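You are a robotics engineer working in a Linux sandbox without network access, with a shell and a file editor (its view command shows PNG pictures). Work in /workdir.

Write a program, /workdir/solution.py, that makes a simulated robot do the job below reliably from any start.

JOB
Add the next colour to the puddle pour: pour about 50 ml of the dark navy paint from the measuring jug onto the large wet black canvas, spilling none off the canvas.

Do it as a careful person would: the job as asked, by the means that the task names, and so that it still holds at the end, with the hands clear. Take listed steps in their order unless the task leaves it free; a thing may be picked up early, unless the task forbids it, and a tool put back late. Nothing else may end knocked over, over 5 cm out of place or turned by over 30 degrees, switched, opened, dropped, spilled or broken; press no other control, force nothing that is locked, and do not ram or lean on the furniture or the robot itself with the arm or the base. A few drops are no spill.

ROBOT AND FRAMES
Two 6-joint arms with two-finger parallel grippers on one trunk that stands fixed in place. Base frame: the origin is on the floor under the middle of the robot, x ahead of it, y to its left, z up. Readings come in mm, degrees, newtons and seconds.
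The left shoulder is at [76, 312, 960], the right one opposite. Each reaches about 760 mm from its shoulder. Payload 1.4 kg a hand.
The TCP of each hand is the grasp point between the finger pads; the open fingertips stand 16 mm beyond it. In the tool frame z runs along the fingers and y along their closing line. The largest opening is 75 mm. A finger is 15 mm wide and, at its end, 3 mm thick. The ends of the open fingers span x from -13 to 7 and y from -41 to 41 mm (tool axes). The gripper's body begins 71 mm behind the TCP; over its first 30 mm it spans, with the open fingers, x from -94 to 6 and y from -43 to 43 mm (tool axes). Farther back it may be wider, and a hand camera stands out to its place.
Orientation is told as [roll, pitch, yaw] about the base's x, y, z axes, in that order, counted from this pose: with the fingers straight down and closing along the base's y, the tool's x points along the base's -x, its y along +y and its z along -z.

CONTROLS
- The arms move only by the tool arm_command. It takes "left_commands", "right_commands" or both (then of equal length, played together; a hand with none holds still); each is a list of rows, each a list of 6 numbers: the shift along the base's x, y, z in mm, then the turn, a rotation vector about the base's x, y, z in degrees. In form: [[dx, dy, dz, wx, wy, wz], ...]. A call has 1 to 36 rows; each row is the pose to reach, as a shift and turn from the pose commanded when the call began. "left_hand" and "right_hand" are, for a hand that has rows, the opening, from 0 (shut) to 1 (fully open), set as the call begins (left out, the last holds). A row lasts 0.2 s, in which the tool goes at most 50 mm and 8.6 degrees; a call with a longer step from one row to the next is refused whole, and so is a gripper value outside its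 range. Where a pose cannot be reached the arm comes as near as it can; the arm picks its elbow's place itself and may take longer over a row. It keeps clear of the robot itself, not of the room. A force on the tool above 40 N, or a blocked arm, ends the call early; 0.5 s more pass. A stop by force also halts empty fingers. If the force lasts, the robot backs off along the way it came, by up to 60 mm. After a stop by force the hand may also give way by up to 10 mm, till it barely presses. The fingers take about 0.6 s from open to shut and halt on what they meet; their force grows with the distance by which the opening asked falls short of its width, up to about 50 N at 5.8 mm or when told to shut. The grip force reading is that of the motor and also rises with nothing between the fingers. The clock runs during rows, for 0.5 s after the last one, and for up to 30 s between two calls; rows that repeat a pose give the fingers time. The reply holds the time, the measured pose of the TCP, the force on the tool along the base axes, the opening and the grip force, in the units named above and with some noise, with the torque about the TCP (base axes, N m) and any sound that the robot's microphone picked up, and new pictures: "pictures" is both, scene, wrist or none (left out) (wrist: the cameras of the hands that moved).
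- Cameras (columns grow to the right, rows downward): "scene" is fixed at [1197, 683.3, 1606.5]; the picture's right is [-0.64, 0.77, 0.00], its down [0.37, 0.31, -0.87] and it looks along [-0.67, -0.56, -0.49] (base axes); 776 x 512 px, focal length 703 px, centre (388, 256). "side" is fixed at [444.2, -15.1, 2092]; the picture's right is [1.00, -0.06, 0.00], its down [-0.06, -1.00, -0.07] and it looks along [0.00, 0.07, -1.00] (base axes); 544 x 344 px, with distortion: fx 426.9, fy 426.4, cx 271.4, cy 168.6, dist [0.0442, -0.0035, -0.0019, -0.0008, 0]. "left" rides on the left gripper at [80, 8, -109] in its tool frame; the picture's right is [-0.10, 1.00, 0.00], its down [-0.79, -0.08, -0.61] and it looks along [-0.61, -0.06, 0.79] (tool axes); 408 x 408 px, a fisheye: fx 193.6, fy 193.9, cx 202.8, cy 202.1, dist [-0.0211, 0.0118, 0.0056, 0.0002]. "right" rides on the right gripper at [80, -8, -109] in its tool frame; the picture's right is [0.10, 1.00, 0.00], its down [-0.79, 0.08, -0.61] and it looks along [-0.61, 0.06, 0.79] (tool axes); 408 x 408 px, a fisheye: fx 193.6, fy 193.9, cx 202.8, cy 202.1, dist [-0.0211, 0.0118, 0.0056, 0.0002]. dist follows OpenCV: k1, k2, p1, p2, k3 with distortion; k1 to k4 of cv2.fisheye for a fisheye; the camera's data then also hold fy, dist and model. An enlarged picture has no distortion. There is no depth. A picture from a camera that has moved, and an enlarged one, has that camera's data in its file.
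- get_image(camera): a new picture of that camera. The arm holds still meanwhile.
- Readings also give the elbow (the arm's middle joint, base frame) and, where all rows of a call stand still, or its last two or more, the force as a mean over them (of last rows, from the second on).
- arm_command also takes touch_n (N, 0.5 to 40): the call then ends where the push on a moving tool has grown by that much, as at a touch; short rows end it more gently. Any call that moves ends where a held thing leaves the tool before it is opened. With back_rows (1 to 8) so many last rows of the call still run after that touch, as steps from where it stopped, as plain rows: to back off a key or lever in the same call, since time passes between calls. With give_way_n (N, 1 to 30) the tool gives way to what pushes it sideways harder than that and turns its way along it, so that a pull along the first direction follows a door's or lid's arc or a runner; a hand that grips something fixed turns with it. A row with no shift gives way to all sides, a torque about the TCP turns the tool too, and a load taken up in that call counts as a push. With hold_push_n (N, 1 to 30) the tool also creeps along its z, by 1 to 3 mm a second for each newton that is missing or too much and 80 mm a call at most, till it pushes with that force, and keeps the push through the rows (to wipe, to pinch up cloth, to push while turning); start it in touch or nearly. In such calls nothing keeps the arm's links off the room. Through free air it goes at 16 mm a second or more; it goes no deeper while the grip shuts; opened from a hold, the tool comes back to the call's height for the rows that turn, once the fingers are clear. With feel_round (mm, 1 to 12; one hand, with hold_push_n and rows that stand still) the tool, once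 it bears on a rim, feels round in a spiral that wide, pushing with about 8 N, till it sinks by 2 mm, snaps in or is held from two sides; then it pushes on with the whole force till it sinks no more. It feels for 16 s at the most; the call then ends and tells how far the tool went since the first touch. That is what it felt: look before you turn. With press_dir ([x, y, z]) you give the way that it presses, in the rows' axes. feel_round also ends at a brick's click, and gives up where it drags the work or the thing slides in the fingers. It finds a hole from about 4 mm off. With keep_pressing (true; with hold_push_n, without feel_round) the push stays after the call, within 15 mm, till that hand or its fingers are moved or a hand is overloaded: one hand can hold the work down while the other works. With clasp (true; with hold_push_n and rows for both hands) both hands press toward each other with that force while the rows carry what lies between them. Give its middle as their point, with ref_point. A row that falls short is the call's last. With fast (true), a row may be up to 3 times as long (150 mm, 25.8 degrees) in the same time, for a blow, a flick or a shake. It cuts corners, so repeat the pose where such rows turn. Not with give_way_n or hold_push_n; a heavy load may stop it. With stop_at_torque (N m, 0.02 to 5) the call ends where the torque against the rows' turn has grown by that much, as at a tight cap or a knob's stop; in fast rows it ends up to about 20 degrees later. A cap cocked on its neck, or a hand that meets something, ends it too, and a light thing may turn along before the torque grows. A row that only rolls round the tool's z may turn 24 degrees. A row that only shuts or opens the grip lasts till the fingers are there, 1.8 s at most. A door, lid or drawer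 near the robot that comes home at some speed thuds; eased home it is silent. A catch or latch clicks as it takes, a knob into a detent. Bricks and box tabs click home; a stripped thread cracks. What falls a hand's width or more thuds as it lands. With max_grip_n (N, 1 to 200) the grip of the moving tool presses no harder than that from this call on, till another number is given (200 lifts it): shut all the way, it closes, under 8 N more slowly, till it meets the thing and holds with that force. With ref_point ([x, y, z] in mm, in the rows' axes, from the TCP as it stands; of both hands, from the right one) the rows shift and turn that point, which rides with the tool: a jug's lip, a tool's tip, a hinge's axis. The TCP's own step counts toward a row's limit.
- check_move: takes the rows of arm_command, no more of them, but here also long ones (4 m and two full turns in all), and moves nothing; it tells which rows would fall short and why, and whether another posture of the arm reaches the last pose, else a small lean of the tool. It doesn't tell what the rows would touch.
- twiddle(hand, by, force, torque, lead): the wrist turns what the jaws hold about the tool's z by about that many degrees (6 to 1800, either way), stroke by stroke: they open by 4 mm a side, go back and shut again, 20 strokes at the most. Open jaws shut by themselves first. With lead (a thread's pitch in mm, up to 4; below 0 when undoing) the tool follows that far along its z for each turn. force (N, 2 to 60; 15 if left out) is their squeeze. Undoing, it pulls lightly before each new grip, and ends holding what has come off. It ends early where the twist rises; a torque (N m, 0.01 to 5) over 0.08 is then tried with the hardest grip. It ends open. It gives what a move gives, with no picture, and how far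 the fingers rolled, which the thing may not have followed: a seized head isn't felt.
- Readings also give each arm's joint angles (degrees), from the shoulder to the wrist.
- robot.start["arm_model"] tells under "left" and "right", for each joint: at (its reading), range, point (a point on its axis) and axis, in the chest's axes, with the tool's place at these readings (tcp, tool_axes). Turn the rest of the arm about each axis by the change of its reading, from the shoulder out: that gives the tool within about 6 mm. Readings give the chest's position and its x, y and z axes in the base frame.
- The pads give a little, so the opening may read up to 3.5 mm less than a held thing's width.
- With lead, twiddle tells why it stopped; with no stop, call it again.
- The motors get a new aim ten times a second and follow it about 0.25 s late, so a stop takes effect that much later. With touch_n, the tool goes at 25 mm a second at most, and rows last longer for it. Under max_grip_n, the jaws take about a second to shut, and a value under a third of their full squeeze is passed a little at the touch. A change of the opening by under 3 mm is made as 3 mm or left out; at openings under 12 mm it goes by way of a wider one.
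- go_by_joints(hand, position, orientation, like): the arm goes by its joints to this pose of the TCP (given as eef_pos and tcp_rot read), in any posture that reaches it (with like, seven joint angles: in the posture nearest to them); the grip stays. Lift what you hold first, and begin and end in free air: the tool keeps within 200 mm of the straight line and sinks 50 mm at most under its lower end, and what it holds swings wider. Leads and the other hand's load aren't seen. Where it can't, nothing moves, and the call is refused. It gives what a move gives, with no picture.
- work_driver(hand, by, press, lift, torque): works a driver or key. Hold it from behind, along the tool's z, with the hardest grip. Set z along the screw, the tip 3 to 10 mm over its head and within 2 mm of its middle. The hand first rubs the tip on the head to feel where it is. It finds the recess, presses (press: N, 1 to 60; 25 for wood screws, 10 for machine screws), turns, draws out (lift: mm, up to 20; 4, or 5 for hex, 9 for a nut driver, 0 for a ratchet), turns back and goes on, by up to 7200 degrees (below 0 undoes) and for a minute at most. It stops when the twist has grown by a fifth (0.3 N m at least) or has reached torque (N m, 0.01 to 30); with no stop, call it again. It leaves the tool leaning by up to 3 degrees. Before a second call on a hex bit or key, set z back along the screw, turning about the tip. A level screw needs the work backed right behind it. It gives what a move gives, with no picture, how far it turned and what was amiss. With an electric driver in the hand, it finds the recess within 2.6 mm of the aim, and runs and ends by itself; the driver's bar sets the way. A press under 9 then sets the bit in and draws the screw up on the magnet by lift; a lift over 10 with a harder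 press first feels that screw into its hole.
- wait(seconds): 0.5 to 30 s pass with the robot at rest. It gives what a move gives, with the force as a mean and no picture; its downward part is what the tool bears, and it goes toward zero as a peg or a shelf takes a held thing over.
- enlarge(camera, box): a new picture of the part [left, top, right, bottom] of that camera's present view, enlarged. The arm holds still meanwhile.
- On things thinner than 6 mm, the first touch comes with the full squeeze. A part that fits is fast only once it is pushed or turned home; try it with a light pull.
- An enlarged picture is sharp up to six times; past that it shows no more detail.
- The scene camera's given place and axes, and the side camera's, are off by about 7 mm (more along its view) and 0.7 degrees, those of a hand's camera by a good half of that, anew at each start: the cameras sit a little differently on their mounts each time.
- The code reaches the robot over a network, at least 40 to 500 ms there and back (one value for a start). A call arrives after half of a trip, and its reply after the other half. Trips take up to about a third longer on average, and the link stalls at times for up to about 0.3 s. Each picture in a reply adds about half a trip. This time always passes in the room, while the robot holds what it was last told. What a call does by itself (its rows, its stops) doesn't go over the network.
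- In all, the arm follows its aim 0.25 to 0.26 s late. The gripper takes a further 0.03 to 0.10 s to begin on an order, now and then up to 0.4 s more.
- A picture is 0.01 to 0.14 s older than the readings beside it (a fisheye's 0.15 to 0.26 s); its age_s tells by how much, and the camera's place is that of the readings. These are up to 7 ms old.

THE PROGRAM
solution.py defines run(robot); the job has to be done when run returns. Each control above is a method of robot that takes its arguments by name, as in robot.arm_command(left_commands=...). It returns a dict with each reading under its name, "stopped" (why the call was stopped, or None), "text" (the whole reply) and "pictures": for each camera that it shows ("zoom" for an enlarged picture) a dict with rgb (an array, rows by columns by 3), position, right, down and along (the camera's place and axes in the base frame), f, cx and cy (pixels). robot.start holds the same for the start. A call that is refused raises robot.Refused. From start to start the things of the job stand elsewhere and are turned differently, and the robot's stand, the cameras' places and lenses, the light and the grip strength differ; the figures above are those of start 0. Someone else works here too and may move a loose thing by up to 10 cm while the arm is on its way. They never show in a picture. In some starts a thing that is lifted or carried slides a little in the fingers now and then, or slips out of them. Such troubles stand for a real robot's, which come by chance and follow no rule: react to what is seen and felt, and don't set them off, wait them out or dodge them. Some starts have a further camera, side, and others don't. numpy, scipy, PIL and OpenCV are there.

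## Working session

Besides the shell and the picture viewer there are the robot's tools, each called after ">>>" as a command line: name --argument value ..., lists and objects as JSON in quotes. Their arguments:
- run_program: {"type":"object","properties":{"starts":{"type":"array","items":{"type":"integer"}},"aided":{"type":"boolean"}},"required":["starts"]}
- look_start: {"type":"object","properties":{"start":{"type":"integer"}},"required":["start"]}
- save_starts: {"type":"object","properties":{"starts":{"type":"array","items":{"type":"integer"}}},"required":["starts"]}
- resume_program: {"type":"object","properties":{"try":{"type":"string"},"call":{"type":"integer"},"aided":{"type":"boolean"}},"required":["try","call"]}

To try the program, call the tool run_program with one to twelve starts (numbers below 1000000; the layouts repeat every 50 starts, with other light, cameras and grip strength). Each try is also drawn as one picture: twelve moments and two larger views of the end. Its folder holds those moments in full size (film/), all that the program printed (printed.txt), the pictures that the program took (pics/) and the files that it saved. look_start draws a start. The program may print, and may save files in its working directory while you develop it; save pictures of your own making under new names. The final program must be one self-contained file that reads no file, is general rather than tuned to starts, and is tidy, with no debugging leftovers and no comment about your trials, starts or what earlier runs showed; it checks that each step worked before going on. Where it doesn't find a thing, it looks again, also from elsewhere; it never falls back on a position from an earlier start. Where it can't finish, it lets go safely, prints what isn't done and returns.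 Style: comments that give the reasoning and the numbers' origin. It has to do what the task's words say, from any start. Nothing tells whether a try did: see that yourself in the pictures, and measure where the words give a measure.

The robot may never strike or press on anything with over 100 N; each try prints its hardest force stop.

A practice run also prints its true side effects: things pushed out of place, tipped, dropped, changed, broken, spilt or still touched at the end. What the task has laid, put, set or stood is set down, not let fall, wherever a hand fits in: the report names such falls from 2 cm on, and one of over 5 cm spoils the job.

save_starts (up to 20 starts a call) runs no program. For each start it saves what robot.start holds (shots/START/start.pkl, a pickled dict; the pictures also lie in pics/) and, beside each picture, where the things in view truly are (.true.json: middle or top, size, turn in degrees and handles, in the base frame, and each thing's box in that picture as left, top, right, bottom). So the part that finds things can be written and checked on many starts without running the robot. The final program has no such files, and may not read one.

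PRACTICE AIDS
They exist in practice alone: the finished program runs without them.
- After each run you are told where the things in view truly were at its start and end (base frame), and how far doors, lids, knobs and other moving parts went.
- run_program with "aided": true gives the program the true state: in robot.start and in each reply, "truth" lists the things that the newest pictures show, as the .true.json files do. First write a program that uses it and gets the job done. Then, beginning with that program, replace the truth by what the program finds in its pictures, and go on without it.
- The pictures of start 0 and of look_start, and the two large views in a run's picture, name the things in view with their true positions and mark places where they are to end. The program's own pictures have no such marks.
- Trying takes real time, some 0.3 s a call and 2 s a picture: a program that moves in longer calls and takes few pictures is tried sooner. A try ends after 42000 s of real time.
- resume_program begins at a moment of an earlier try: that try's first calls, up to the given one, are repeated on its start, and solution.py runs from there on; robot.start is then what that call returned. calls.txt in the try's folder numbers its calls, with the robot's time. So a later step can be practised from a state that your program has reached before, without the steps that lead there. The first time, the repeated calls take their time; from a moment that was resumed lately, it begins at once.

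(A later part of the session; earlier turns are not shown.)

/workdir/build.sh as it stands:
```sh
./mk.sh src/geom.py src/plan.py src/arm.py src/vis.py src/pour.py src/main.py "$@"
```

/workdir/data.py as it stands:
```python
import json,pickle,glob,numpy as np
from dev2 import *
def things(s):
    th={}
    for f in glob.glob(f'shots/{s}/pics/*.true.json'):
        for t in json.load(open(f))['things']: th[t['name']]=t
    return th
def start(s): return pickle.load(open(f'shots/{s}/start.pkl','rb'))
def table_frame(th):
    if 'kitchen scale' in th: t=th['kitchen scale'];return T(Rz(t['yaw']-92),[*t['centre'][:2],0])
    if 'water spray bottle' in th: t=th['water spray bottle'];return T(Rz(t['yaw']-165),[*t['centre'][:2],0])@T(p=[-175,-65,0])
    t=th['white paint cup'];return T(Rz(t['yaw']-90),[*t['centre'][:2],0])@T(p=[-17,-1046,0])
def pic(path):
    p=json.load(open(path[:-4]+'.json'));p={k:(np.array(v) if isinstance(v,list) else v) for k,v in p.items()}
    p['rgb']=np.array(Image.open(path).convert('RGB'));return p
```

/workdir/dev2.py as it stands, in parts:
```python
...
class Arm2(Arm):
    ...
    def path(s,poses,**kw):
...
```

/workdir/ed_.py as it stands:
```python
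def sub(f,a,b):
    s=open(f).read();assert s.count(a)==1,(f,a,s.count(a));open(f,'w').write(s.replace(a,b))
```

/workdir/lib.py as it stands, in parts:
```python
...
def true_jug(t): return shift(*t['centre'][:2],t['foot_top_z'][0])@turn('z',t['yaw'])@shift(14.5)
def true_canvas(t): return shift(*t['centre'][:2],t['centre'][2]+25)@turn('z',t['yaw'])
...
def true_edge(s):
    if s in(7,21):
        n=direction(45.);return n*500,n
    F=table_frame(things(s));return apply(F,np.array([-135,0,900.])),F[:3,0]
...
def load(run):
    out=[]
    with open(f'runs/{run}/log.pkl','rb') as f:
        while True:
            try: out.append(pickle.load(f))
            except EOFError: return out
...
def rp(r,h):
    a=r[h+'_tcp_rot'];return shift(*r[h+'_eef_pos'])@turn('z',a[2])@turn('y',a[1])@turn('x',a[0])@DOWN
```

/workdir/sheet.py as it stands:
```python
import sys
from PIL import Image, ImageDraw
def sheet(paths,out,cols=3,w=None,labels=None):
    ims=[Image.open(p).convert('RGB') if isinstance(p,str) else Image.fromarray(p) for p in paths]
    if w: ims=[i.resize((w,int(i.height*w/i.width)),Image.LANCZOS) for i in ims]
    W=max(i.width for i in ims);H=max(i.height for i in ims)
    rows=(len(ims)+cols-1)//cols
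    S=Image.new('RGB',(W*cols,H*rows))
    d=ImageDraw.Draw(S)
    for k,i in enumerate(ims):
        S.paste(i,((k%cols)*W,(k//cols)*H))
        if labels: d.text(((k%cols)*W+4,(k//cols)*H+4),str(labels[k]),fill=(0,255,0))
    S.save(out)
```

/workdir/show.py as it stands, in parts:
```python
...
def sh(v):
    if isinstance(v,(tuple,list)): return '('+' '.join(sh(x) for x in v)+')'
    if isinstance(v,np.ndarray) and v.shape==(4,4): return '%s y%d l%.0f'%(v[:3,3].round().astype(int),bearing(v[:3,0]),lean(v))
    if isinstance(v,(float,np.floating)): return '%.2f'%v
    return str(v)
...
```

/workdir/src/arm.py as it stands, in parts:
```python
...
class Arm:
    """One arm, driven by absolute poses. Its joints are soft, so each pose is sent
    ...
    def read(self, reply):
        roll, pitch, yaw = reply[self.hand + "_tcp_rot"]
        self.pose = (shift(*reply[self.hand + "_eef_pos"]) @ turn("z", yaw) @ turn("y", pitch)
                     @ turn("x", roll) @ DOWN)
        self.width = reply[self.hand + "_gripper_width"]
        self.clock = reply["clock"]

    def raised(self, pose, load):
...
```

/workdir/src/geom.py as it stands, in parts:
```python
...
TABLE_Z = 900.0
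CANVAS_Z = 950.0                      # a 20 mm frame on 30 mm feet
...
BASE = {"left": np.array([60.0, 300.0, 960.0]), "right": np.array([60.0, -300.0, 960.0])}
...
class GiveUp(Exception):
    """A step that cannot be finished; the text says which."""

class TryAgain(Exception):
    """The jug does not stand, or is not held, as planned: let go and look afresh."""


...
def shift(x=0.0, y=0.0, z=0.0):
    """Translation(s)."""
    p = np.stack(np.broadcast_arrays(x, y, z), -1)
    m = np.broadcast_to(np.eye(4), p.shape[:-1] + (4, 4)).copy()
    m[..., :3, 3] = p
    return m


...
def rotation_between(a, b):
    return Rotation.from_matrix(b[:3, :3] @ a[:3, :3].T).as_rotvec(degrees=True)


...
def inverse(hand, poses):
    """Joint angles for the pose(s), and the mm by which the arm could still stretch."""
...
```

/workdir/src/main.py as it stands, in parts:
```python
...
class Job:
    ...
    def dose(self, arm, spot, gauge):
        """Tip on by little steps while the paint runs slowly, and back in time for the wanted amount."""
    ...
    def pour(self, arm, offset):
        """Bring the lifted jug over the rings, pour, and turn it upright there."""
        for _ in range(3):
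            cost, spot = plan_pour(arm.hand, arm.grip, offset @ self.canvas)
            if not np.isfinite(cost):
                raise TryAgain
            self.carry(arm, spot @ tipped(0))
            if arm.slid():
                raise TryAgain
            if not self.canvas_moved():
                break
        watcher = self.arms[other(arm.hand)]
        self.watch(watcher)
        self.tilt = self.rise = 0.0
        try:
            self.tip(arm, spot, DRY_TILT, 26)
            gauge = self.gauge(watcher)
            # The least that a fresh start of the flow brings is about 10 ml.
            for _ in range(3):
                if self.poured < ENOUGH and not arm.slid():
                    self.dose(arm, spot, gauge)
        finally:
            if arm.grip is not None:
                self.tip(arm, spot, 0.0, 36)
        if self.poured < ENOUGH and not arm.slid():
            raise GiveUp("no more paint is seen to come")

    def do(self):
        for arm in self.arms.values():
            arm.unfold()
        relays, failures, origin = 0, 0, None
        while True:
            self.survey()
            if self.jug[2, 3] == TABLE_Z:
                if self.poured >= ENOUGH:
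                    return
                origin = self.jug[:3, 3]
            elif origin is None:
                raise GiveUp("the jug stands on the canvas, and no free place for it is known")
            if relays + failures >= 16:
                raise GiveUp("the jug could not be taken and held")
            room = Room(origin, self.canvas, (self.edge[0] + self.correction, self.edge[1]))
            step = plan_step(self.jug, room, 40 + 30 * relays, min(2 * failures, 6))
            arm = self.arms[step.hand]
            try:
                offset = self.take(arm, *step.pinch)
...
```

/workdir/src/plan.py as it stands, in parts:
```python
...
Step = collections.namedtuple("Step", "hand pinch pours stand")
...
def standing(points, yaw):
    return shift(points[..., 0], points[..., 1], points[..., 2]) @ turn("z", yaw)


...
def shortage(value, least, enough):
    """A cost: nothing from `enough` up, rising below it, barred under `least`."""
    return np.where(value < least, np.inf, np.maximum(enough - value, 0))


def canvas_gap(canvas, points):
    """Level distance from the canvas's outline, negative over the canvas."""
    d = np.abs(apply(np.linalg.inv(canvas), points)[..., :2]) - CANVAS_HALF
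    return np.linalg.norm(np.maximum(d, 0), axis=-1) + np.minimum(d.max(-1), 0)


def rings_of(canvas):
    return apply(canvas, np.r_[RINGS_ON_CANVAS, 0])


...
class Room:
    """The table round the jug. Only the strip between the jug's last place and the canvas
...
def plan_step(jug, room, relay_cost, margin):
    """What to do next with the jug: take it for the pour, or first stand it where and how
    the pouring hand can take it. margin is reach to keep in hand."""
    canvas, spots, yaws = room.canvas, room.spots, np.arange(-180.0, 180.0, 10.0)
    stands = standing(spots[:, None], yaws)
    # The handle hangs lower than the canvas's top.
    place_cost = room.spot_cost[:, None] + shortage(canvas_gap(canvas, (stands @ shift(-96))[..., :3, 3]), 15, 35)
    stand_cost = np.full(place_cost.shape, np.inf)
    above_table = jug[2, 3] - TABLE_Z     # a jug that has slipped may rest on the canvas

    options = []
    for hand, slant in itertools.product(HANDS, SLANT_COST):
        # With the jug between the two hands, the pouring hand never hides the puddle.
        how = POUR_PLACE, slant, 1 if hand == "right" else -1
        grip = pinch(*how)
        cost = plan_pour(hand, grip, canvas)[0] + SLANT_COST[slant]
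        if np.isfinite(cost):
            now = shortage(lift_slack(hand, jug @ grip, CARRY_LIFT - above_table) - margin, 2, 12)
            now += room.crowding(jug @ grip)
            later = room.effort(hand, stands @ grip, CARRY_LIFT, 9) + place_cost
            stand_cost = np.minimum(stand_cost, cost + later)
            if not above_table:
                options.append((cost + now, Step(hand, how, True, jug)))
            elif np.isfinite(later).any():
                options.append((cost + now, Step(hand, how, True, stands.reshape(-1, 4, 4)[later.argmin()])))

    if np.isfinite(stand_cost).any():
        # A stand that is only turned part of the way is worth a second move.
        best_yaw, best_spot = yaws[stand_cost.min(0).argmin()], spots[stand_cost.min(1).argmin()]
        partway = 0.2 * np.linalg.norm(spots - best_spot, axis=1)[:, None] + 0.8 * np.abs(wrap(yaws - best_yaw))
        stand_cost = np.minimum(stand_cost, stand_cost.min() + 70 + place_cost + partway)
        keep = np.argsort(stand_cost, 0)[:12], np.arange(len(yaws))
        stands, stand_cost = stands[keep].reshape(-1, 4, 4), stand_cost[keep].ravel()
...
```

```bash
cd /workdir && cat src/xb.py; python - <<'E'
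from lib import *
import glob,os
# tracking error at the end of the tip-back, in all logged runs since the rise was added
for d in sorted(glob.glob('runs/026_start87')+glob.glob('runs/02[89]_*')+glob.glob('runs/03*_*')):
    if not os.path.exists(d+'/log.pkl'): continue
    L=load(d.split('/')[1]); prev=None
    for i,e in enumerate(L):
        if e['name']!='arm_command': continue
        h='left' if 'left_commands' in e['kw'] else 'right'
        rows=e['kw'][h+'_commands']
        if e['stack'][1:3]==['tip','dose'] and len(rows) in(3,4) and prev is not None:
            P0,P1=rp(prev['r'],h),rp(e['r'],h)
            print(d[5:],h[0],'cmd',np.array(rows[-1]).round(),'went',(P1-P0)[:3,3].round(),rotation_between(P0,P1).round(),'st%d'%inverse(h,P0)[1],'dt%.1f'%(e['r']['clock']-prev['r']['clock']) if 0 else '',(e['r']['stopped'] or '')[:20])
        prev=e
E
```

```text
def _xdose(self, arm, spot, gauge):
    h = arm.hand
    def raw(poses):
        rows = [arm.raised(p, arm.load) for p in within_reach(h, poses)]
        P0, S0, t0 = arm.pose, arm.sent, arm.clock
        r = self.robot.arm_command(**{h + '_commands': [np.r_[(p - S0)[:3, 3], rotation_between(S0, p)].tolist() for p in rows]})
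        arm.read(r); arm.sent = rows[-1]; arm.aim = poses[-1]
        s = 'cmd %s meas %s lag %.0f->%.0f dt %.2f %s' % ((rows[-1] - S0)[:3, 3], (arm.pose - P0)[:3, 3], np.linalg.norm((S0 - P0)[:3, 3]), np.linalg.norm((arm.sent - arm.pose)[:3, 3]), arm.clock - t0, (r['stopped'] or '')[:55])
        if r['stopped']:
            P1 = arm.pose
            r = self.robot.arm_command(**{h + '_commands': [[0.0] * 6] * 3}); arm.read(r)
            s += ' | settle %s %s' % ((arm.pose - P1)[:3, 3], (r['stopped'] or '')[:55])
            arm.sent = arm.raised(arm.pose, arm.load); arm.aim = arm.pose
        return s
    def P(t, z=0): return shift(z=25 + z) @ shift(*25 * inward(h, spot[:3, 3])) @ spot @ tipped(t) @ arm.grip
    def prep():
        for goal, n in (P(40, 25), 10), (P(42), 8), (P(47), 6):
            s = raw([blend(arm.aim, goal, k) for k in eased(n)])
            if 'stopped' in s: print('   prep', s)
    for name, back, rise, rows in [('back', 9, 0, 3), ('back+15', 9, 15, 3), ('back+30', 9, 30, 3), ('back+45', 9, 45, 3), ('back14+30', 14, 30, 4), ('back slow', 9, 0, 8),
                                   ('up12', 0, 12, 3), ('up22', 0, 22, 3), ('up32', 0, 32, 3), ('up45', 0, 45, 3), ('back+5', 9, 5, 3), ('back14', 14, 0, 4)]:
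        prep(); print(name, raw([P(47 - back * k, rise * k) for k in eased(rows)]))
    prep(); self.tilt = 47.0
    raise GiveUp('experiment')
Job.dose = _xdose
_level = lambda *a: None
026_start87 l cmd [-5. 11.  1. -9.  1. -1.] went [  5.   5. -55.] [-9. 10. -0.] st9  stopped in row 3 (le
028_start51 r cmd [-11. -19.  35.   7.   7.   1.] went [-12. -10.  30.] [6. 7. 1.] st12  
028_start55 l cmd [-27.   7.  33.  -9.   2.  -1.] went [-24.  -1.  23.] [-8.  2. -1.] st8  
028_start59 r cmd [-13. -18.  34.   6.   7.   1.] went [-12.  -9.  20.] [5. 7. 1.] st9  
028_start60 l cmd [12.  8. 37. -6.  7. -1.] went [10.  4. 35.] [-5.  7. -0.] st107  
028_start61 l cmd [11.  8. 38. -6.  7. -1.] went [ 4.  5. 58.] [-6.  4. -0.] st91  
028_start62 l cmd [ 8. 12. 39. -8.  5. -1.] went [-2.  7. 58.] [-8.  3. -1.] st56  
028_start63 l cmd [15.  2. 38. -2.  9. -1.] went [15.  1. 26.] [-2.  9. -0.] st103  
028_start64 l cmd [13.  4. 36. -4.  9. -1.] went [ 5.  1. 48.] [-3.  6. -0.] st121  
028_start65 l cmd [14.  5. 38. -4.  8. -1.] went [ 9.  1. 46.] [-4.  7. -1.] st92  
028_start66 r cmd [ -4. -19.  36.   7.   6.  -0.] went [-2. -7. 14.] [5. 7. 0.] st25  
028_start67 l cmd [ 6. 12. 37. -8.  4. -1.] went [-2.  5. 68.] [-8.  0. -1.] st36  
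028_start87 l cmd [-16.   9.  36.  -9.   2.  -1.] went [-16.   3.  40.] [-8.  1. -0.] st15  
029_start69 l cmd [-12.  14.  37. -10.   1.  -1.] went [-3.  6. 19.] [-8.  2. -1.] st16  
029_start70 l cmd [-9. 12. 37. -9.  3. -1.] went [-7.  6. 30.] [-8.  3. -1.] st19  
029_start72 l cmd [-6. 13. 38. -9.  3. -1.] went [ 0.  4. 22.] [-8.  3. -1.] st19  
029_start74 l cmd [10. 12. 40. -7.  6. -1.] went [ 7.  6. 47.] [-7.  4. -1.] st52  
030_start123 l cmd [ 8. 12. 38. -8.  5. -1.] went [ 5.  4. 45.] [-7.  4. -1.] st51  
030_start75 l cmd [ 3. 13. 37. -9.  2. -1.] went [-7.  8. 69.] [-8. -1.  0.] st60  
030_start76 l cmd [-28.   8.  33.  -9.   2.  -1.] went [-22.   2.  18.] [-8.  3. -0.] st8  
030_start80 l cmd [13.  3. 35. -3.  9. -1.] went [ 7.  2. 43.] [-2.  6. -0.] st155  
030_start81 l cmd [-15.  12.  36.  -9.   2.  -1.] went [-7.  5. 12.] [-8.  4. -1.] st13  
030_start84 l cmd [12.  5. 36. -4.  8. -1.] went [ 0.  1. 72.] [-4.  3. -1.] st55  
030_start85 l cmd [ 9.  9. 35. -7.  6. -1.] went [-2.  7. 64.] [-7.  3.  0.] st67  
030_start86 r cmd [ -2. -18.  35.   7.   7.  -0.] went [ 0. -9. 18.] [ 5.  7. -0.] st30  
030_start88 r cmd [ -9. -21.  34.   6.   8.   1.] went [-10. -13.  22.] [4. 7. 1.] st9  
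030_start89 l cmd [-16.  12.  36.  -9.   3.  -1.] went [-12.   3.  29.] [-8.  3. -1.] st13  
030_start90 l cmd [14.  4. 37. -3.  9. -1.] went [10.  1. 41.] [-3.  8. -0.] st101  
031_start100 l cmd [13.  6. 37. -5.  8. -1.] went [10.  2. 38.] [-4.  6. -0.] st79  
031_start125 l cmd [ 4. 12. 36. -8.  3. -1.] went [-3.  6. 56.] [-8.  1.  0.] st60  
031_start91 r cmd [-10. -22.  35.   6.   7.   1.] went [-12. -15.  30.] [6. 7. 1.] st13  
031_start93 l cmd [-25.   7.  35.  -9.  -1.  -1.] went [-16.   1.  13.] [-9.  2. -1.] st10  
031_start95 l cmd [ 9. 11. 38. -8.  5. -1.] went [ 4.  5. 58.] [-7.  2. -1.] st50  
031_start96 l cmd [10.  9. 37. -7.  6. -1.] went [ 3.  6. 55.] [-6.  4. -0.] st92  
031_start97 l cmd [10.  8. 35. -6.  7. -1.] went [ 4.  3. 48.] [-6.  5. -0.] st70  
031_start99 l cmd [-30.   6.  32.  -9.   2.  -1.] went [-25.   0.  20.] [-9.  2. -0.] st9  
033_start187 l cmd [-24.   6.  32.  -9.   3.  -1.] went [-21.   0.  24.] [-8.  3. -0.] st9  
```

```bash
cd /workdir; awk '$1>=70{printf "%s:%s%s ", $1, $2, substr($4,1,1)}' runs/032_start187/calls.txt; echo; cat runs/027_start87/printed.txt | cut -c1-220; cat src/arm.py | sed -n 52,95p
```

```text
70:164.9e 71:165.8a 72:166.0e 73:166.9a 74:167.0e 75:167.9a 76:168.1e 77:169.0a 78:169.1e 79:170.1a 80:170.2e 81:171.2a 82:171.3e 83:172.2a 84:172.3e 85:173.3a 86:173.4e 87:174.5a 88:174.8e 89:175.9a 90:176.0e 91:176.9a 92:177.0e 93:178.0a 94:178.1e 95:179.0a 96:179.1e 97:180.0a 98:180.2e 99:181.3a 100:181.4e 101:182.3a 102:182.4e 103:183.4a 104:183.5e 105:184.4a 106:184.6e 107:184.8e 108:185.0e 109:185.3e 110:185.5e 111:185.7e 112:186.7a 113:186.8e 114:187.1e 115:187.3e 116:187.5e 117:187.8e 118:188.0e 119:188.2e 120:188.5e 121:188.7e 122:188.9e 123:189.2e 124:189.4e 125:189.7e 126:189.9e 127:190.2e 128:190.4e 129:190.6e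 130:190.9e 131:191.1e 132:191.4e 133:191.6e 134:191.8e 135:192.0e 136:192.3e 137:192.5e 138:192.8e 139:193.0e 140:193.2e 141:193.5e 142:193.7e 143:193.9e 144:194.2e 145:194.4e 146:195.3a 147:195.5e 148:195.7e 149:195.9e 150:196.2e 151:196.4e 152:196.6e 153:196.9e 154:197.2e 155:197.4e 156:197.6e 157:197.8e 158:198.1e 159:198.3e 160:198.5e 161:198.8e 162:199.0e 163:199.2e 164:199.5e 165:199.7e 166:201.6a 167:204.1a 168:212.2a 169:213.2a 170:219.3a 171:227.0a 172:229.8a 173:231.6a 174:232.7a 175:233.9a 176:235.9a 177:243.8a 178:244.8a 
   prep cmd [-2.2 -6.4  0.1] meas [ 16.6  -3.6 -74.4] lag 49->126 dt 2.50 stopped in row 6 (left hand): the arm was blocked; the  | settle [ 0.   0.1 -0.2] 
Not done: row 1 steps farther than a row can; nothing moved. About 0 of 50 ml are poured.

    def follow(self, poses, opening=None, load=None, **options):
        """Go through the poses, one a row, taking the load up or off on the way."""
        poses = within_reach(self.hand, poses, self.grip is None)
        loads = self.load + ((self.load if load is None else load) - self.load) * eased(len(poses))
        ahead = [self.raised(p, w) for p, w in zip(poses, loads)]
        self.aim, self.load = poses[-1], loads[-1]
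        if opening is not None:
            options[self.hand + "_hand"] = opening
        stops = 0
        while ahead:
            rows, last = [], self.sent
            while ahead and len(rows) < 36:
                # A row may span 50 mm and 8.6 degrees; longer steps are divided.
                parts = max(np.linalg.norm(ahead[0][:3, 3] - last[:3, 3]) / 45,
                            np.linalg.norm(rotation_between(last, ahead[0])) / 8)
                last = ahead.pop(0) if parts <= 1 else blend(last, ahead[0], 1 / np.ceil(parts))
                rows.append(last)
            options[self.hand + "_commands"] = [
                np.r_[p[:3, 3] - self.sent[:3, 3], rotation_between(self.sent, p)].tolist() for p in rows]
            reply = self.robot.arm_command(**options)
            self.read(reply)
            self.sent = rows[-1]
            stopped = reply["stopped"] or "out of reach" in reply["text"]
            if stopped:
                self.sent = self.pose      # the robot now counts from where the tool is
            if self.grip is not None and (self.width < 1.2 or "left the tool" in reply["text"]):
                self.aim, self.grip, self.load = self.pose, None, 0.0
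                raise TryAgain
            if stopped:
                if self.load:              # since the stop it has sunk by over half its sag
                    self.sent = self.raised(self.pose, 0.6 * self.load)
                stops += 1
                if stops > 1:
                    self.aim = self.pose
                    raise GiveUp(f"the {self.hand} arm was stopped on its way")
                # Joint friction can pass for a force, so the rest is tried once more.
                reached = np.argmin([np.linalg.norm(p[:3, 3] - self.sent[:3, 3])
                                     + 5 * np.linalg.norm(rotation_between(p, self.sent)) for p in rows])
                ahead = [blend(self.sent, rows[reached], s) for s in eased(4)] + rows[reached:] + ahead
        return reply

    def line(self, pose, mm=25.0, degrees=4.0, **options):
        """Straight to the pose, at a mean of so many mm or degrees a row."""
```

```bash
cd /workdir && cat > lag.py <<'E'
from lib import *
exec(open('src/arm.py').read())
import glob,os
def lag(e,h):
    a=Arm.__new__(Arm);a.hand=h;s=e['arms'][h];a.grip=s['grip']
    if a.grip is None: return 0
    return np.linalg.norm((a.raised(s['aim'],s['load'])-rp(e['r'],h))[:3,3])
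out=[]
for d in sorted(sum([glob.glob(f'runs/{p}*') for p in sys.argv[1:]],[])):
    if not os.path.exists(d+'/log.pkl'): continue
    L=load(d.split('/')[1]); prev=None; mx=(0,'')
    for i,e in enumerate(L):
        if e['name']!='arm_command': continue
        h='left' if 'left_commands' in e['kw'] else 'right'
        rows=e['kw'][h+'_commands']
        if e['stack'][1:3]==['tip','dose'] and len(rows) in(3,4) and prev is not None:
            P=rp(prev['r'],h)
            out.append((lag(e,h),'%s before %.0f after %.0f r %.0f %s maxother %.0f %s'%(d[5:],lag(prev,h),lag(e,h),np.hypot(*(P[:3,3]-BASE[h])[:2]),(e['r']['stopped'] or '')[:10],*mx)))
        else: mx=max(mx,(lag(e,h),e['stack'][1]))
        prev=e
for o in sorted(out)[::-1][:18]: print(o[1])
E
python lag.py 026 028 029 03
```

```text
026_start87 before 51 after 108 r 700 stopped in maxother 59 tip
031_start100 before 89 after 87 r 677  maxother 97 tip
028_start60 before 79 after 81 r 646  maxother 88 tip
033_start187 before 71 after 80 r 715  maxother 390 carry
026_start94 before 58 after 79 r 701  maxother 59 tip
026_start53 before 46 after 75 r 692  maxother 496 carry
028_start59 before 60 after 75 r 704  maxother 65 tip
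028_start63 before 61 after 72 r 642  maxother 70 tip
029_start70 before 65 after 72 r 701  maxother 76 tip
030_start90 before 75 after 70 r 651  maxother 81 tip
030_start76 before 53 after 69 r 691  maxother 62 tip
030_start81 before 44 after 68 r 690  maxother 54 lift
030_start80 before 76 after 67 r 576  maxother 80 tip
030_start89 before 59 after 67 r 701  maxother 60 tip
028_start87 before 72 after 67 r 708  maxother 74 tip
026_start56 before 38 after 66 r 670  maxother 54 lift
029_start72 before 47 after 65 r 691  maxother 58 tip
029_start69 before 46 after 65 r 666  maxother 52 lift
```

```bash
cd /workdir && cat ed_.py && python - <<'E'
from ed_ import sub
sub('src/geom.py','''class TryAgain(Exception):''','''class Stopped(GiveUp):
    """The robot has twice ended a move early."""


class TryAgain(Exception):''')
sub('src/arm.py','''raise GiveUp(f"the {self.hand} arm was stopped on its way")''','''raise Stopped(f"the {self.hand} arm was stopped on its way")''')
sub('src/main.py','''                    self.dose(arm, spot, gauge)
        finally:''','''                    self.dose(arm, spot, gauge)
        except Stopped:
            # At full stretch the joints' friction alone can stop it; upright, the jug is held closer in.
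            raise TryAgain from None
        finally:''')
sub('src/main.py','''                origin = self.jug[:3, 3]
            elif''','''                # Where it has come down against the canvas, its place before tells more of the free room.
                if origin is None or stands_clear(self.jug, self.canvas):
                    origin = self.jug[:3, 3]
            elif''')
sub('src/plan.py','''def rings_of(canvas):''','''def handle_gap(canvas, jugs):
    """The same for the jug's handle, which hangs lower than the canvas's top."""
    return canvas_gap(canvas, (jugs @ shift(-96))[..., :3, 3])


def stands_clear(jug, canvas):
    """Whether it could be set down here again, some 15 mm off, without meeting the canvas."""
    return canvas_gap(canvas, jug[:3, 3]) > 72 and handle_gap(canvas, jug) > 15


def rings_of(canvas):''')
sub('src/plan.py','''    # The handle hangs lower than the canvas's top.
    place_cost = room.spot_cost[:, None] + shortage(canvas_gap(canvas, (stands @ shift(-96))[..., :3, 3]), 15, 35)''','''    place_cost = room.spot_cost[:, None] + shortage(handle_gap(canvas, stands), 15, 35)''')
sub('src/plan.py','''            if not above_table:
                options.append((cost + now, Step(hand, how, True, jug)))
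            elif np.isfinite(later).any():
                options.append((cost + now, Step(hand, how, True, stands.reshape(-1, 4, 4)[later.argmin()])))''','''            if np.isfinite(later).any() and (above_table or not stands_clear(jug, canvas)):
                options.append((cost + now, Step(hand, how, True, stands.reshape(-1, 4, 4)[later.argmin()])))
            elif not above_table:
                options.append((cost + now, Step(hand, how, True, jug)))''')
E
cat > chk.py <<'E'
from lib import *
from show import sh
n=0
for s in range(50):
    T=things(s);J=true_jug(T['measuring jug']);C=true_canvas(T['large wet canvas']);J[2,3]=TABLE_Z;C[2,3]=CANVAS_Z
    if not stands_clear(J,C):
        st=plan_step(J,Room(J[:3,3],C,true_edge(s)),40,0)
        print(s,'gap %.0f handle %.0f'%(canvas_gap(C,J[:3,3]),handle_gap(C,J)),sh(J),sh(tuple(st)))
# the slip of the last run
C=standing(np.array([751,303,950.]),0.);J=standing(np.array([590,8,900.]),-120.)
print(canvas_gap(C,J[:3,3]),handle_gap(C,J),sh(tuple(plan_step(J,Room(np.array([480,-260,900.]),C,true_edge(37)),70,2))))
E
python chk.py; ./build.sh && for s in 1 2 3; do python fake.py $s 2>&1 | tail -2; done
```

```text
def sub(f,a,b):
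    s=open(f).read();assert s.count(a)==1,(f,a,s.count(a));open(f,'w').write(s.replace(a,b))
62.0 -21.138438763306112 (left (128 63 -1) True [ 468 -200  900] y-180 l0)
42 picks 2 land 70 edge 88 {} Poured about 47 ml; 
mean picks, land, time [  2.   22.5 162.8] max [  3.   91.2 209.7]
48 picks 3 land 5 edge 79 {'canv': (-3, ['park', 'put', 'hold'])} Poured about 47 ml; 
mean picks, land, time [  2.1  23.  163. ] max [  3.   76.4 206.8]
42 picks 2 land 69 edge 94 {} Poured about 45 ml; 
mean picks, land, time [  2.   23.3 160.7] max [  3.   76.9 208.3]
```

```bash
cd /workdir && ./build.sh && grep -cE "pickle|truth|Spy" solution.py; wc -l solution.py
```

```text
0
1162 solution.py
```

>>> run_program --starts '[202,208,213,221,227,229,233,237,242,244]'

```text
start 202: the program ran to its end; ended at 159 s after 123 calls; force stops 0; side effects: none; picture: runs/034_start202/film.png
truly, at the start (base frame, mm): measuring jug middle [513.0, -289.0, 962.0], turned 115.0 degrees; large wet canvas middle [656.0, 116.0, 925.0], turned 173.0 degrees; kitchen scale middle [525.0, -500.0, 909.0], turned 92.0 degrees; pouring medium jug middle [485.0, -725.0, 1007.0], turned 90.0 degrees; white paint cup middle [542.0, 546.0, 948.0], turned 90.0 degrees; kitchen scale tare button middle [609.0, -442.0, 919.0], slid to -0.0 (shut 0.0, open 2.0); water spray bottle middle [700.0, -435.0, 1012.0], turned 165.0 degrees; magenta paint cup middle [659.0, 566.0, 947.0], turned 90.0 degrees
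truly, at the end (base frame, mm): measuring jug middle [528.0, -333.0, 962.0], turned 94.0 degrees; large wet canvas middle [656.0, 116.0, 925.0], turned 173.0 degrees; kitchen scale middle [525.0, -500.0, 909.0], turned 92.0 degrees; white paint cup middle [542.0, 546.0, 948.0], turned 90.0 degrees; kitchen scale tare button middle [609.0, -442.0, 919.0], slid to -0.0 (shut 0.0, open 2.0)
truly, parts that move: kitchen scale tare button slides from 0 (shut) to 2 (open) mm: -0 at the start, -0 to -0 on the way, -0 at the end; water spray bottle trigger turns from 0 (shut) to 20 (open) degrees: -0 at the start, -0 to -0 on the way, -0 at the end; pouring medium pump slides from 0 (shut) to 22 (open) mm: -0 at the start, -0 to -0 on the way, -0 at the end; spinner plate turns from 0 (shut) to 360 (open) degrees: -0 at the start, -0 to -0 on the way, -0 at the end
Poured about 54 ml; the jug stands on the table.

start 208: the program ran to its end; ended at 246 s after 187 calls; force stops 0; side effects: none; picture: runs/034_start208/film.png
truly, at the start (base frame, mm): measuring jug middle [519.0, -197.0, 962.0], turned -8.0 degrees; large wet canvas middle [765.0, 209.0, 925.0], turned 9.0 degrees; kitchen scale middle [575.0, -450.0, 909.0], turned 92.0 degrees; kitchen scale tare button middle [659.0, -392.0, 919.0], slid to -0.0 (shut 0.0, open 2.0); white paint cup middle [592.0, 596.0, 948.0], turned 90.0 degrees
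truly, at the end (base frame, mm): measuring jug middle [569.0, -172.0, 962.0], turned -151.0 degrees; large wet canvas middle [765.0, 209.0, 925.0], turned 9.0 degrees; kitchen scale middle [575.0, -450.0, 909.0], turned 92.0 degrees
truly, parts that move: kitchen scale tare button slides from 0 (shut) to 2 (open) mm: -0 at the start, -0 to -0 on the way, -0 at the end; water spray bottle trigger turns from 0 (shut) to 20 (open) degrees: -0 at the start, -0 to -0 on the way, -0 at the end; torch gas knob turns from 0 (shut) to 90 (open) degrees: 0 at the start, 0 to 0 on the way, 0 at the end
Poured about 48 ml; the jug stands on the table.

start 213: the program ran to its end; ended at 160 s after 112 calls; force stops 0; side effects: none; picture: runs/034_start213/film.png
truly, at the start (base frame, mm): measuring jug middle [511.0, -189.0, 962.0], turned -162.0 degrees; large wet canvas middle [694.0, 198.0, 925.0], turned 170.0 degrees; kitchen scale middle [575.0, -450.0, 909.0], turned 92.0 degrees; kitchen scale tare button middle [659.0, -392.0, 919.0], slid to -0.0 (shut 0.0, open 2.0); white paint cup middle [592.0, 596.0, 948.0], turned 90.0 degrees
truly, at the end (base frame, mm): measuring jug middle [513.0, -185.0, 962.0], turned -162.0 degrees; large wet canvas middle [694.0, 198.0, 925.0], turned 170.0 degrees; kitchen scale middle [575.0, -450.0, 909.0], turned 92.0 degrees
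truly, parts that move: kitchen scale tare button slides from 0 (shut) to 2 (open) mm: -0 at the start, -0 to -0 on the way, -0 at the end; water spray bottle trigger turns from 0 (shut) to 20 (open) degrees: -0 at the start, -0 to -0 on the way, -0 at the end
Poured about 47 ml; the jug stands on the table.

start 221: the program ran to its end; ended at 534 s after 343 calls; force stops 0; side effects: none; picture: runs/034_start221/film.png
truly, at the start (base frame, mm): measuring jug middle [638.0, 377.0, 962.0], turned 54.0 degrees; large wet canvas middle [342.0, 727.0, 925.0], turned 27.0 degrees
truly, at the end (base frame, mm): measuring jug middle [564.0, 463.0, 962.0], turned -145.0 degrees; large wet canvas middle [342.0, 727.0, 925.0], turned 27.0 degrees
truly, parts that move: water spray bottle trigger turns from 0 (shut) to 20 (open) degrees: -0 at the start, -0 to -0 on the way, -0 at the end; kitchen scale tare button slides from 0 (shut) to 2 (open) mm: -0 at the start, -0 to -0 on the way, -0 at the end; spinner plate turns from 0 (shut) to 360 (open) degrees: -0 at the start, -0 to -0 on the way, -0 at the end; torch gas knob turns from 0 (shut) to 90 (open) degrees: 0 at the start, 0 to 0 on the way, 0 at the end; rag box flap turns from 0 (shut) to 88 (open) degrees: 0 at the start, 0 to 0 on the way, 0 at the end
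Poured about 47 ml; the jug stands on the table.

start 227: the program ran to its end; ended at 146 s after 115 calls; force stops 0; side effects: none; picture: runs/034_start227/film.png
truly, at the start (base frame, mm): measuring jug middle [582.0, -215.0, 962.0], turned 160.0 degrees; large wet canvas middle [741.0, 201.0, 909.0], turned -175.0 degrees; kitchen scale middle [625.0, -500.0, 909.0], turned 92.0 degrees; kitchen scale tare button middle [709.0, -442.0, 919.0], slid to -0.0 (shut 0.0, open 2.0); white paint cup middle [642.0, 546.0, 948.0], turned 90.0 degrees; water spray bottle middle [800.0, -435.0, 1012.0], turned 165.0 degrees
truly, at the end (base frame, mm): measuring jug middle [620.0, -192.0, 962.0], turned 154.0 degrees; large wet canvas middle [741.0, 201.0, 909.0], turned -175.0 degrees
truly, parts that move: kitchen scale tare button slides from 0 (shut) to 2 (open) mm: -0 at the start, -0 to -0 on the way, -0 at the end; water spray bottle trigger turns from 0 (shut) to 20 (open) degrees: -0 at the start, -0 to -0 on the way, -0 at the end; pouring medium pump slides from 0 (shut) to 22 (open) mm: -0 at the start, -0 to -0 on the way, -0 at the end
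Poured about 51 ml; the jug stands on the table.

start 229: the program ran to its end; ended at 287 s after 198 calls; force stops 0; side effects: none; picture: runs/034_start229/film.png
truly, at the start (base frame, mm): measuring jug middle [545.0, -270.0, 962.0], turned 24.0 degrees; large wet canvas middle [764.0, 174.0, 925.0], turned 9.0 degrees; kitchen scale middle [525.0, -500.0, 909.0], turned 92.0 degrees; kitchen scale tare button middle [609.0, -442.0, 919.0], slid to -0.0 (shut 0.0, open 2.0); white paint cup middle [542.0, 546.0, 948.0], turned 90.0 degrees; water spray bottle middle [700.0, -435.0, 1012.0], turned 165.0 degrees; magenta paint cup middle [659.0, 566.0, 947.0], turned 90.0 degrees
truly, at the end (base frame, mm): measuring jug middle [494.0, -211.0, 962.0], turned 164.0 degrees; large wet canvas middle [764.0, 174.0, 925.0], turned 9.0 degrees; kitchen scale middle [525.0, -500.0, 909.0], turned 92.0 degrees; white paint cup middle [542.0, 546.0, 948.0], turned 90.0 degrees
truly, parts that move: kitchen scale tare button slides from 0 (shut) to 2 (open) mm: -0 at the start, -0 to -0 on the way, -0 at the end; water spray bottle trigger turns from 0 (shut) to 20 (open) degrees: -0 at the start, -0 to -0 on the way, -0 at the end; spinner plate turns from 0 (shut) to 360 (open) degrees: -0 at the start, -0 to -0 on the way, -0 at the end; torch gas knob turns from 0 (shut) to 90 (open) degrees: 0 at the start, 0 to 0 on the way, 0 at the end; rag box flap turns from 0 (shut) to 88 (open) degrees: 0 at the start, 0 to 0 on the way, 0 at the end
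Poured about 56 ml; the jug stands on the table.

start 233: the program ran to its end; ended at 451 s after 234 calls; force stops 0; side effects: none; picture: runs/034_start233/film.png
truly, at the start (base frame, mm): measuring jug middle [612.0, -215.0, 962.0], turned -27.0 degrees; large wet canvas middle [690.0, 303.0, 908.0], turned -180.0 degrees; kitchen scale middle [575.0, -450.0, 909.0], turned 92.0 degrees; kitchen scale tare button middle [659.0, -392.0, 919.0], slid to -0.0 (shut 0.0, open 2.0); water spray bottle middle [750.0, -385.0, 1012.0], turned 165.0 degrees; pouring medium jug middle [535.0, -675.0, 1007.0], turned 90.0 degrees; white paint cup middle [592.0, 596.0, 948.0], turned 90.0 degrees; water spray bottle trigger middle [780.0, -393.0, 1080.0], turned to -0.0 degrees (shut 0.0, open 20.0)
truly, at the end (base frame, mm): measuring jug middle [579.0, -13.0, 962.0], turned 174.0 degrees; large wet canvas middle [690.0, 304.0, 908.0], turned -180.0 degrees; kitchen scale middle [575.0, -450.0, 909.0], turned 92.0 degrees
truly, parts that move: kitchen scale tare button slides from 0 (shut) to 2 (open) mm: -0 at the start, -0 to -0 on the way, -0 at the end; water spray bottle trigger turns from 0 (shut) to 20 (open) degrees: -0 at the start, -0 to -0 on the way, -0 at the end; pouring medium pump slides from 0 (shut) to 22 (open) mm: -0 at the start, -0 to -0 on the way, -0 at the end; spinner plate turns from 0 (shut) to 360 (open) degrees: -0 at the start, -0 to -0 on the way, -0 at the end; torch gas knob turns from 0 (shut) to 90 (open) degrees: 0 at the start, 0 to 0 on the way, 0 at the end
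Poured about 53 ml; the jug stands on the table.

start 237: the program ran to its end; ended at 195 s after 136 calls; force stops 0; side effects: none; picture: runs/034_start237/film.png
truly, at the start (base frame, mm): measuring jug middle [465.0, -246.0, 962.0], turned -112.0 degrees; large wet canvas middle [751.0, 303.0, 925.0], turned 0.0 degrees; kitchen scale middle [475.0, -450.0, 909.0], turned 92.0 degrees; pouring medium jug middle [435.0, -675.0, 1007.0], turned 90.0 degrees; water spray bottle middle [650.0, -385.0, 1012.0], turned 165.0 degrees; white paint cup middle [492.0, 596.0, 948.0], turned 90.0 degrees; pouring medium pump middle [458.0, -675.0, 1145.0], slid to -0.0 (shut 0.0, open 22.0); water spray bottle trigger middle [680.0, -393.0, 1080.0], turned to -0.0 degrees (shut 0.0, open 20.0)
truly, at the end (base frame, mm): measuring jug middle [455.0, -220.0, 962.0], turned -175.0 degrees; large wet canvas middle [751.0, 303.0, 925.0], turned 0.0 degrees; kitchen scale middle [475.0, -450.0, 909.0], turned 92.0 degrees; pouring medium pump middle [458.0, -675.0, 1145.0], slid to -0.0 (shut 0.0, open 22.0); white paint cup middle [492.0, 596.0, 948.0], turned 90.0 degrees; pouring medium jug middle [435.0, -675.0, 1007.0], turned 90.0 degrees; kitchen scale tare button middle [559.0, -392.0, 919.0], slid to -0.0 (shut 0.0, open 2.0)
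truly, parts that move: pouring medium pump slides from 0 (shut) to 22 (open) mm: -0 at the start, -0 to -0 on the way, -0 at the end; water spray bottle trigger turns from 0 (shut) to 20 (open) degrees: -0 at the start, -0 to -0 on the way, -0 at the end; kitchen scale tare button slides from 0 (shut) to 2 (open) mm: -0 at the start, -0 to -0 on the way, -0 at the end; torch gas knob turns from 0 (shut) to 90 (open) degrees: 0 at the start, 0 to 0 on the way, 0 at the end; torch igniter button slides from 0 (shut) to 6 (open) mm: -0 at the start, -0 to -0 on the way, -0 at the end; rag box flap turns from 0 (shut) to 88 (open) degrees: 0 at the start, 0 to 0 on the way, 0 at the end
Poured about 50 ml; the jug stands on the table.

start 242: the program ran to its end; ended at 205 s after 136 calls; force stops 0; side effects: none; picture: runs/034_start242/film.png
truly, at the start (base frame, mm): measuring jug middle [529.0, -155.0, 962.0], turned 7.0 degrees; large wet canvas middle [760.0, 273.0, 925.0], turned -3.0 degrees; kitchen scale middle [475.0, -450.0, 909.0], turned 92.0 degrees; kitchen scale tare button middle [559.0, -392.0, 919.0], slid to -0.0 (shut 0.0, open 2.0); water spray bottle middle [650.0, -385.0, 1012.0], turned 165.0 degrees; white paint cup middle [492.0, 596.0, 948.0], turned 90.0 degrees
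truly, at the end (base frame, mm): measuring jug middle [465.0, -79.0, 962.0], turned 166.0 degrees; large wet canvas middle [760.0, 273.0, 925.0], turned -3.0 degrees; kitchen scale middle [475.0, -450.0, 909.0], turned 92.0 degrees; pouring medium pump middle [458.0, -675.0, 1145.0], slid to -0.0 (shut 0.0, open 22.0); pouring medium jug middle [435.0, -675.0, 1007.0], turned 90.0 degrees; white paint cup middle [492.0, 596.0, 948.0], turned 90.0 degrees; water spray bottle middle [650.0, -385.0, 1012.0], turned 165.0 degrees
truly, parts that move: kitchen scale tare button slides from 0 (shut) to 2 (open) mm: -0 at the start, -0 to -0 on the way, -0 at the end; water spray bottle trigger turns from 0 (shut) to 20 (open) degrees: -0 at the start, -0 to -0 on the way, -0 at the end; pouring medium pump slides from 0 (shut) to 22 (open) mm: -0 at the start, -0 to -0 on the way, -0 at the end; torch gas knob turns from 0 (shut) to 90 (open) degrees: 0 at the start, 0 to 0 on the way, 0 at the end; rag box flap turns from 0 (shut) to 88 (open) degrees: 0 at the start, 0 to 0 on the way, 0 at the end
Poured about 54 ml; the jug stands on the table.

start 244: the program ran to its end; ended at 283 s after 194 calls; force stops 0; side effects: none; picture: runs/034_start244/film.png
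truly, at the start (base frame, mm): measuring jug middle [538.0, -251.0, 962.0], turned -72.0 degrees; large wet canvas middle [751.0, 192.0, 925.0], turned 8.0 degrees; kitchen scale middle [525.0, -450.0, 909.0], turned 92.0 degrees; kitchen scale tare button middle [609.0, -392.0, 919.0], slid to -0.0 (shut 0.0, open 2.0); white paint cup middle [542.0, 596.0, 948.0], turned 90.0 degrees; water spray bottle middle [700.0, -385.0, 1012.0], turned 165.0 degrees; pouring medium jug middle [485.0, -675.0, 1007.0], turned 90.0 degrees
truly, at the end (base frame, mm): measuring jug middle [511.0, -196.0, 962.0], turned -174.0 degrees; large wet canvas middle [751.0, 192.0, 925.0], turned 8.0 degrees; kitchen scale middle [525.0, -450.0, 909.0], turned 92.0 degrees; pouring medium pump middle [508.0, -675.0, 1145.0], slid to -0.0 (shut 0.0, open 22.0); pouring medium jug middle [485.0, -675.0, 1007.0], turned 90.0 degrees; kitchen scale tare button middle [609.0, -392.0, 919.0], slid to -0.0 (shut 0.0, open 2.0); white paint cup middle [542.0, 596.0, 948.0], turned 90.0 degrees
truly, parts that move: kitchen scale tare button slides from 0 (shut) to 2 (open) mm: -0 at the start, -0 to -0 on the way, -0 at the end; pouring medium pump slides from 0 (shut) to 22 (open) mm: -0 at the start, -0 to -0 on the way, -0 at the end; water spray bottle trigger turns from 0 (shut) to 20 (open) degrees: -0 at the start, -0 to -0 on the way, -0 at the end; torch gas knob turns from 0 (shut) to 90 (open) degrees: 0 at the start, 0 to 0 on the way, 0 at the end; rag box flap turns from 0 (shut) to 88 (open) degrees: 0 at the start, 0 to 0 on the way, 0 at the end
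Poured about 49 ml; the jug stands on the table.
```

```bash
cd /workdir && cp solution.py final_034.py && cmp solution.py runs/034_start202/solution.py && python - <<'E'
import glob,cv2,numpy as np
ims=[]
for d in sorted(glob.glob('runs/034_*')):
    im=cv2.imread(sorted(glob.glob(d+'/film/*.png'))[-1]); im=cv2.resize(im,(480,317),interpolation=cv2.INTER_AREA)
    cv2.putText(im,d[-3:],(5,25),0,0.9,(0,255,255),2); ims.append(im)
ims+= [np.zeros_like(ims[0])]*2
cv2.imwrite('v/ends034.png',np.vstack([np.hstack(ims[i:i+3]) for i in range(0,12,3)]))
E
for d in runs/034_*; do echo -n "${d: -3} "; awk '{printf "%s", substr($4,1,1)}' $d/calls.txt | sed -E 's/(ae+){6,}/[DOSE]/g'; echo; done; ls runs/034_start221/pics | grep png | head -70 | tr '\n' ' '
```

```text
202 aaaageegagaaggeaaaaaaaageeaggeaaaaagaagee[DOSE]aaeeeaaaaaaaaage
208 aaaageeaggeaaaaaaaaaaageeaggeaaaaaaaaaaageeaggeaaaaaageaagee[DOSE]aaeeeaaaaaaaaage
213 aaaageeaggeaaaaaaagaagee[DOSE]aaeeeaaaaaaaaage
221 aaaageeagaggeaaaaaaageeagagageeagageeaggeaaaaaaaaaaageeaggeaaaaaaaaaaageeaggeaaaaaaaaaaageeaggeaaaaaaaaaaageeaggeaaaaaaaageeaggeaaaaaaaaaaageeaggeaaaaagaageeaaaaaaaaageeaggeaaaaaaaaaaaageeaggeaaaaagaagee[DOSE]aaeeeaaaaaaaaage
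227 aaaageeaggeaaaaageaagee[DOSE]aaeeeaaaaaaaaage
229 aaaageeaggeaaaaaaageeaggeaaaaaaaaaaaageeaggeaaaaaaaaaaageeaggeaaaaaageaagee[DOSE]aaeeeaaaaaaaaage
233 aaaageeaggeaaaaaaaaaaageeaggeaaaaaaaaaaageeaggeaaaaaaaageeaggeaaaaaaaageeagageeaggeaaaaaaaaaaaaageeaggeaaaaaaaageeaggeaaaaaaaaaaageeaggeaaaaagaagee[DOSE]aaeeeaaaaaaaaage
237 aaaageeaggeaaaaaaaaaaageeaggeaaaaaagaagee[DOSE]aaeeeaaaaaaaaage
242 aaaageeaggeaaaaaaaaaaageeaggeaaaaageaagee[DOSE]aaeeeaaaaaaaaage
244 aaaageeaggeaaaaaaaaaaageeaggeaaaaaaaaaaaageeaggeaaaaaaaaaaageeaggeaaaaaageaagee[DOSE]aaeeeaaaaaaaaage
000_left.png 000_right.png 000_scene.png 000_side.png 007_scene.png 008_zoom.png 009_zoom.png 012_left.png 014_left.png 015_scene.png 016_zoom.png 026_scene.png 027_zoom.png 028_zoom.png 031_left.png 033_left.png 036_scene.png 037_zoom.png 038_zoom.png 041_left.png 044_scene.png 045_zoom.png 046_zoom.png 049_left.png 050_scene.png 051_zoom.png 067_scene.png 068_zoom.png 069_zoom.png 072_left.png 073_scene.png 074_zoom.png 088_scene.png 089_zoom.png 090_zoom.png 093_left.png 094_scene.png 095_zoom.png 109_scene.png 110_zoom.png 111_zoom.png 113_left.png 114_scene.png 115_zoom.png 129_scene.png 130_zoom.png 131_zoom.png 133_left.png 134_scene.png 135_zoom.png 145_scene.png 146_zoom.png 147_zoom.png 149_left.png 150_scene.png 151_zoom.png 164_scene.png 165_zoom.png 166_zoom.png 168_left.png 169_scene.png 170_zoom.png 177_scene.png 180_right.png 181_zoom.png 182_zoom.png 194_scene.png 195_zoom.png 196_zoom.png 198_left.png 
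```

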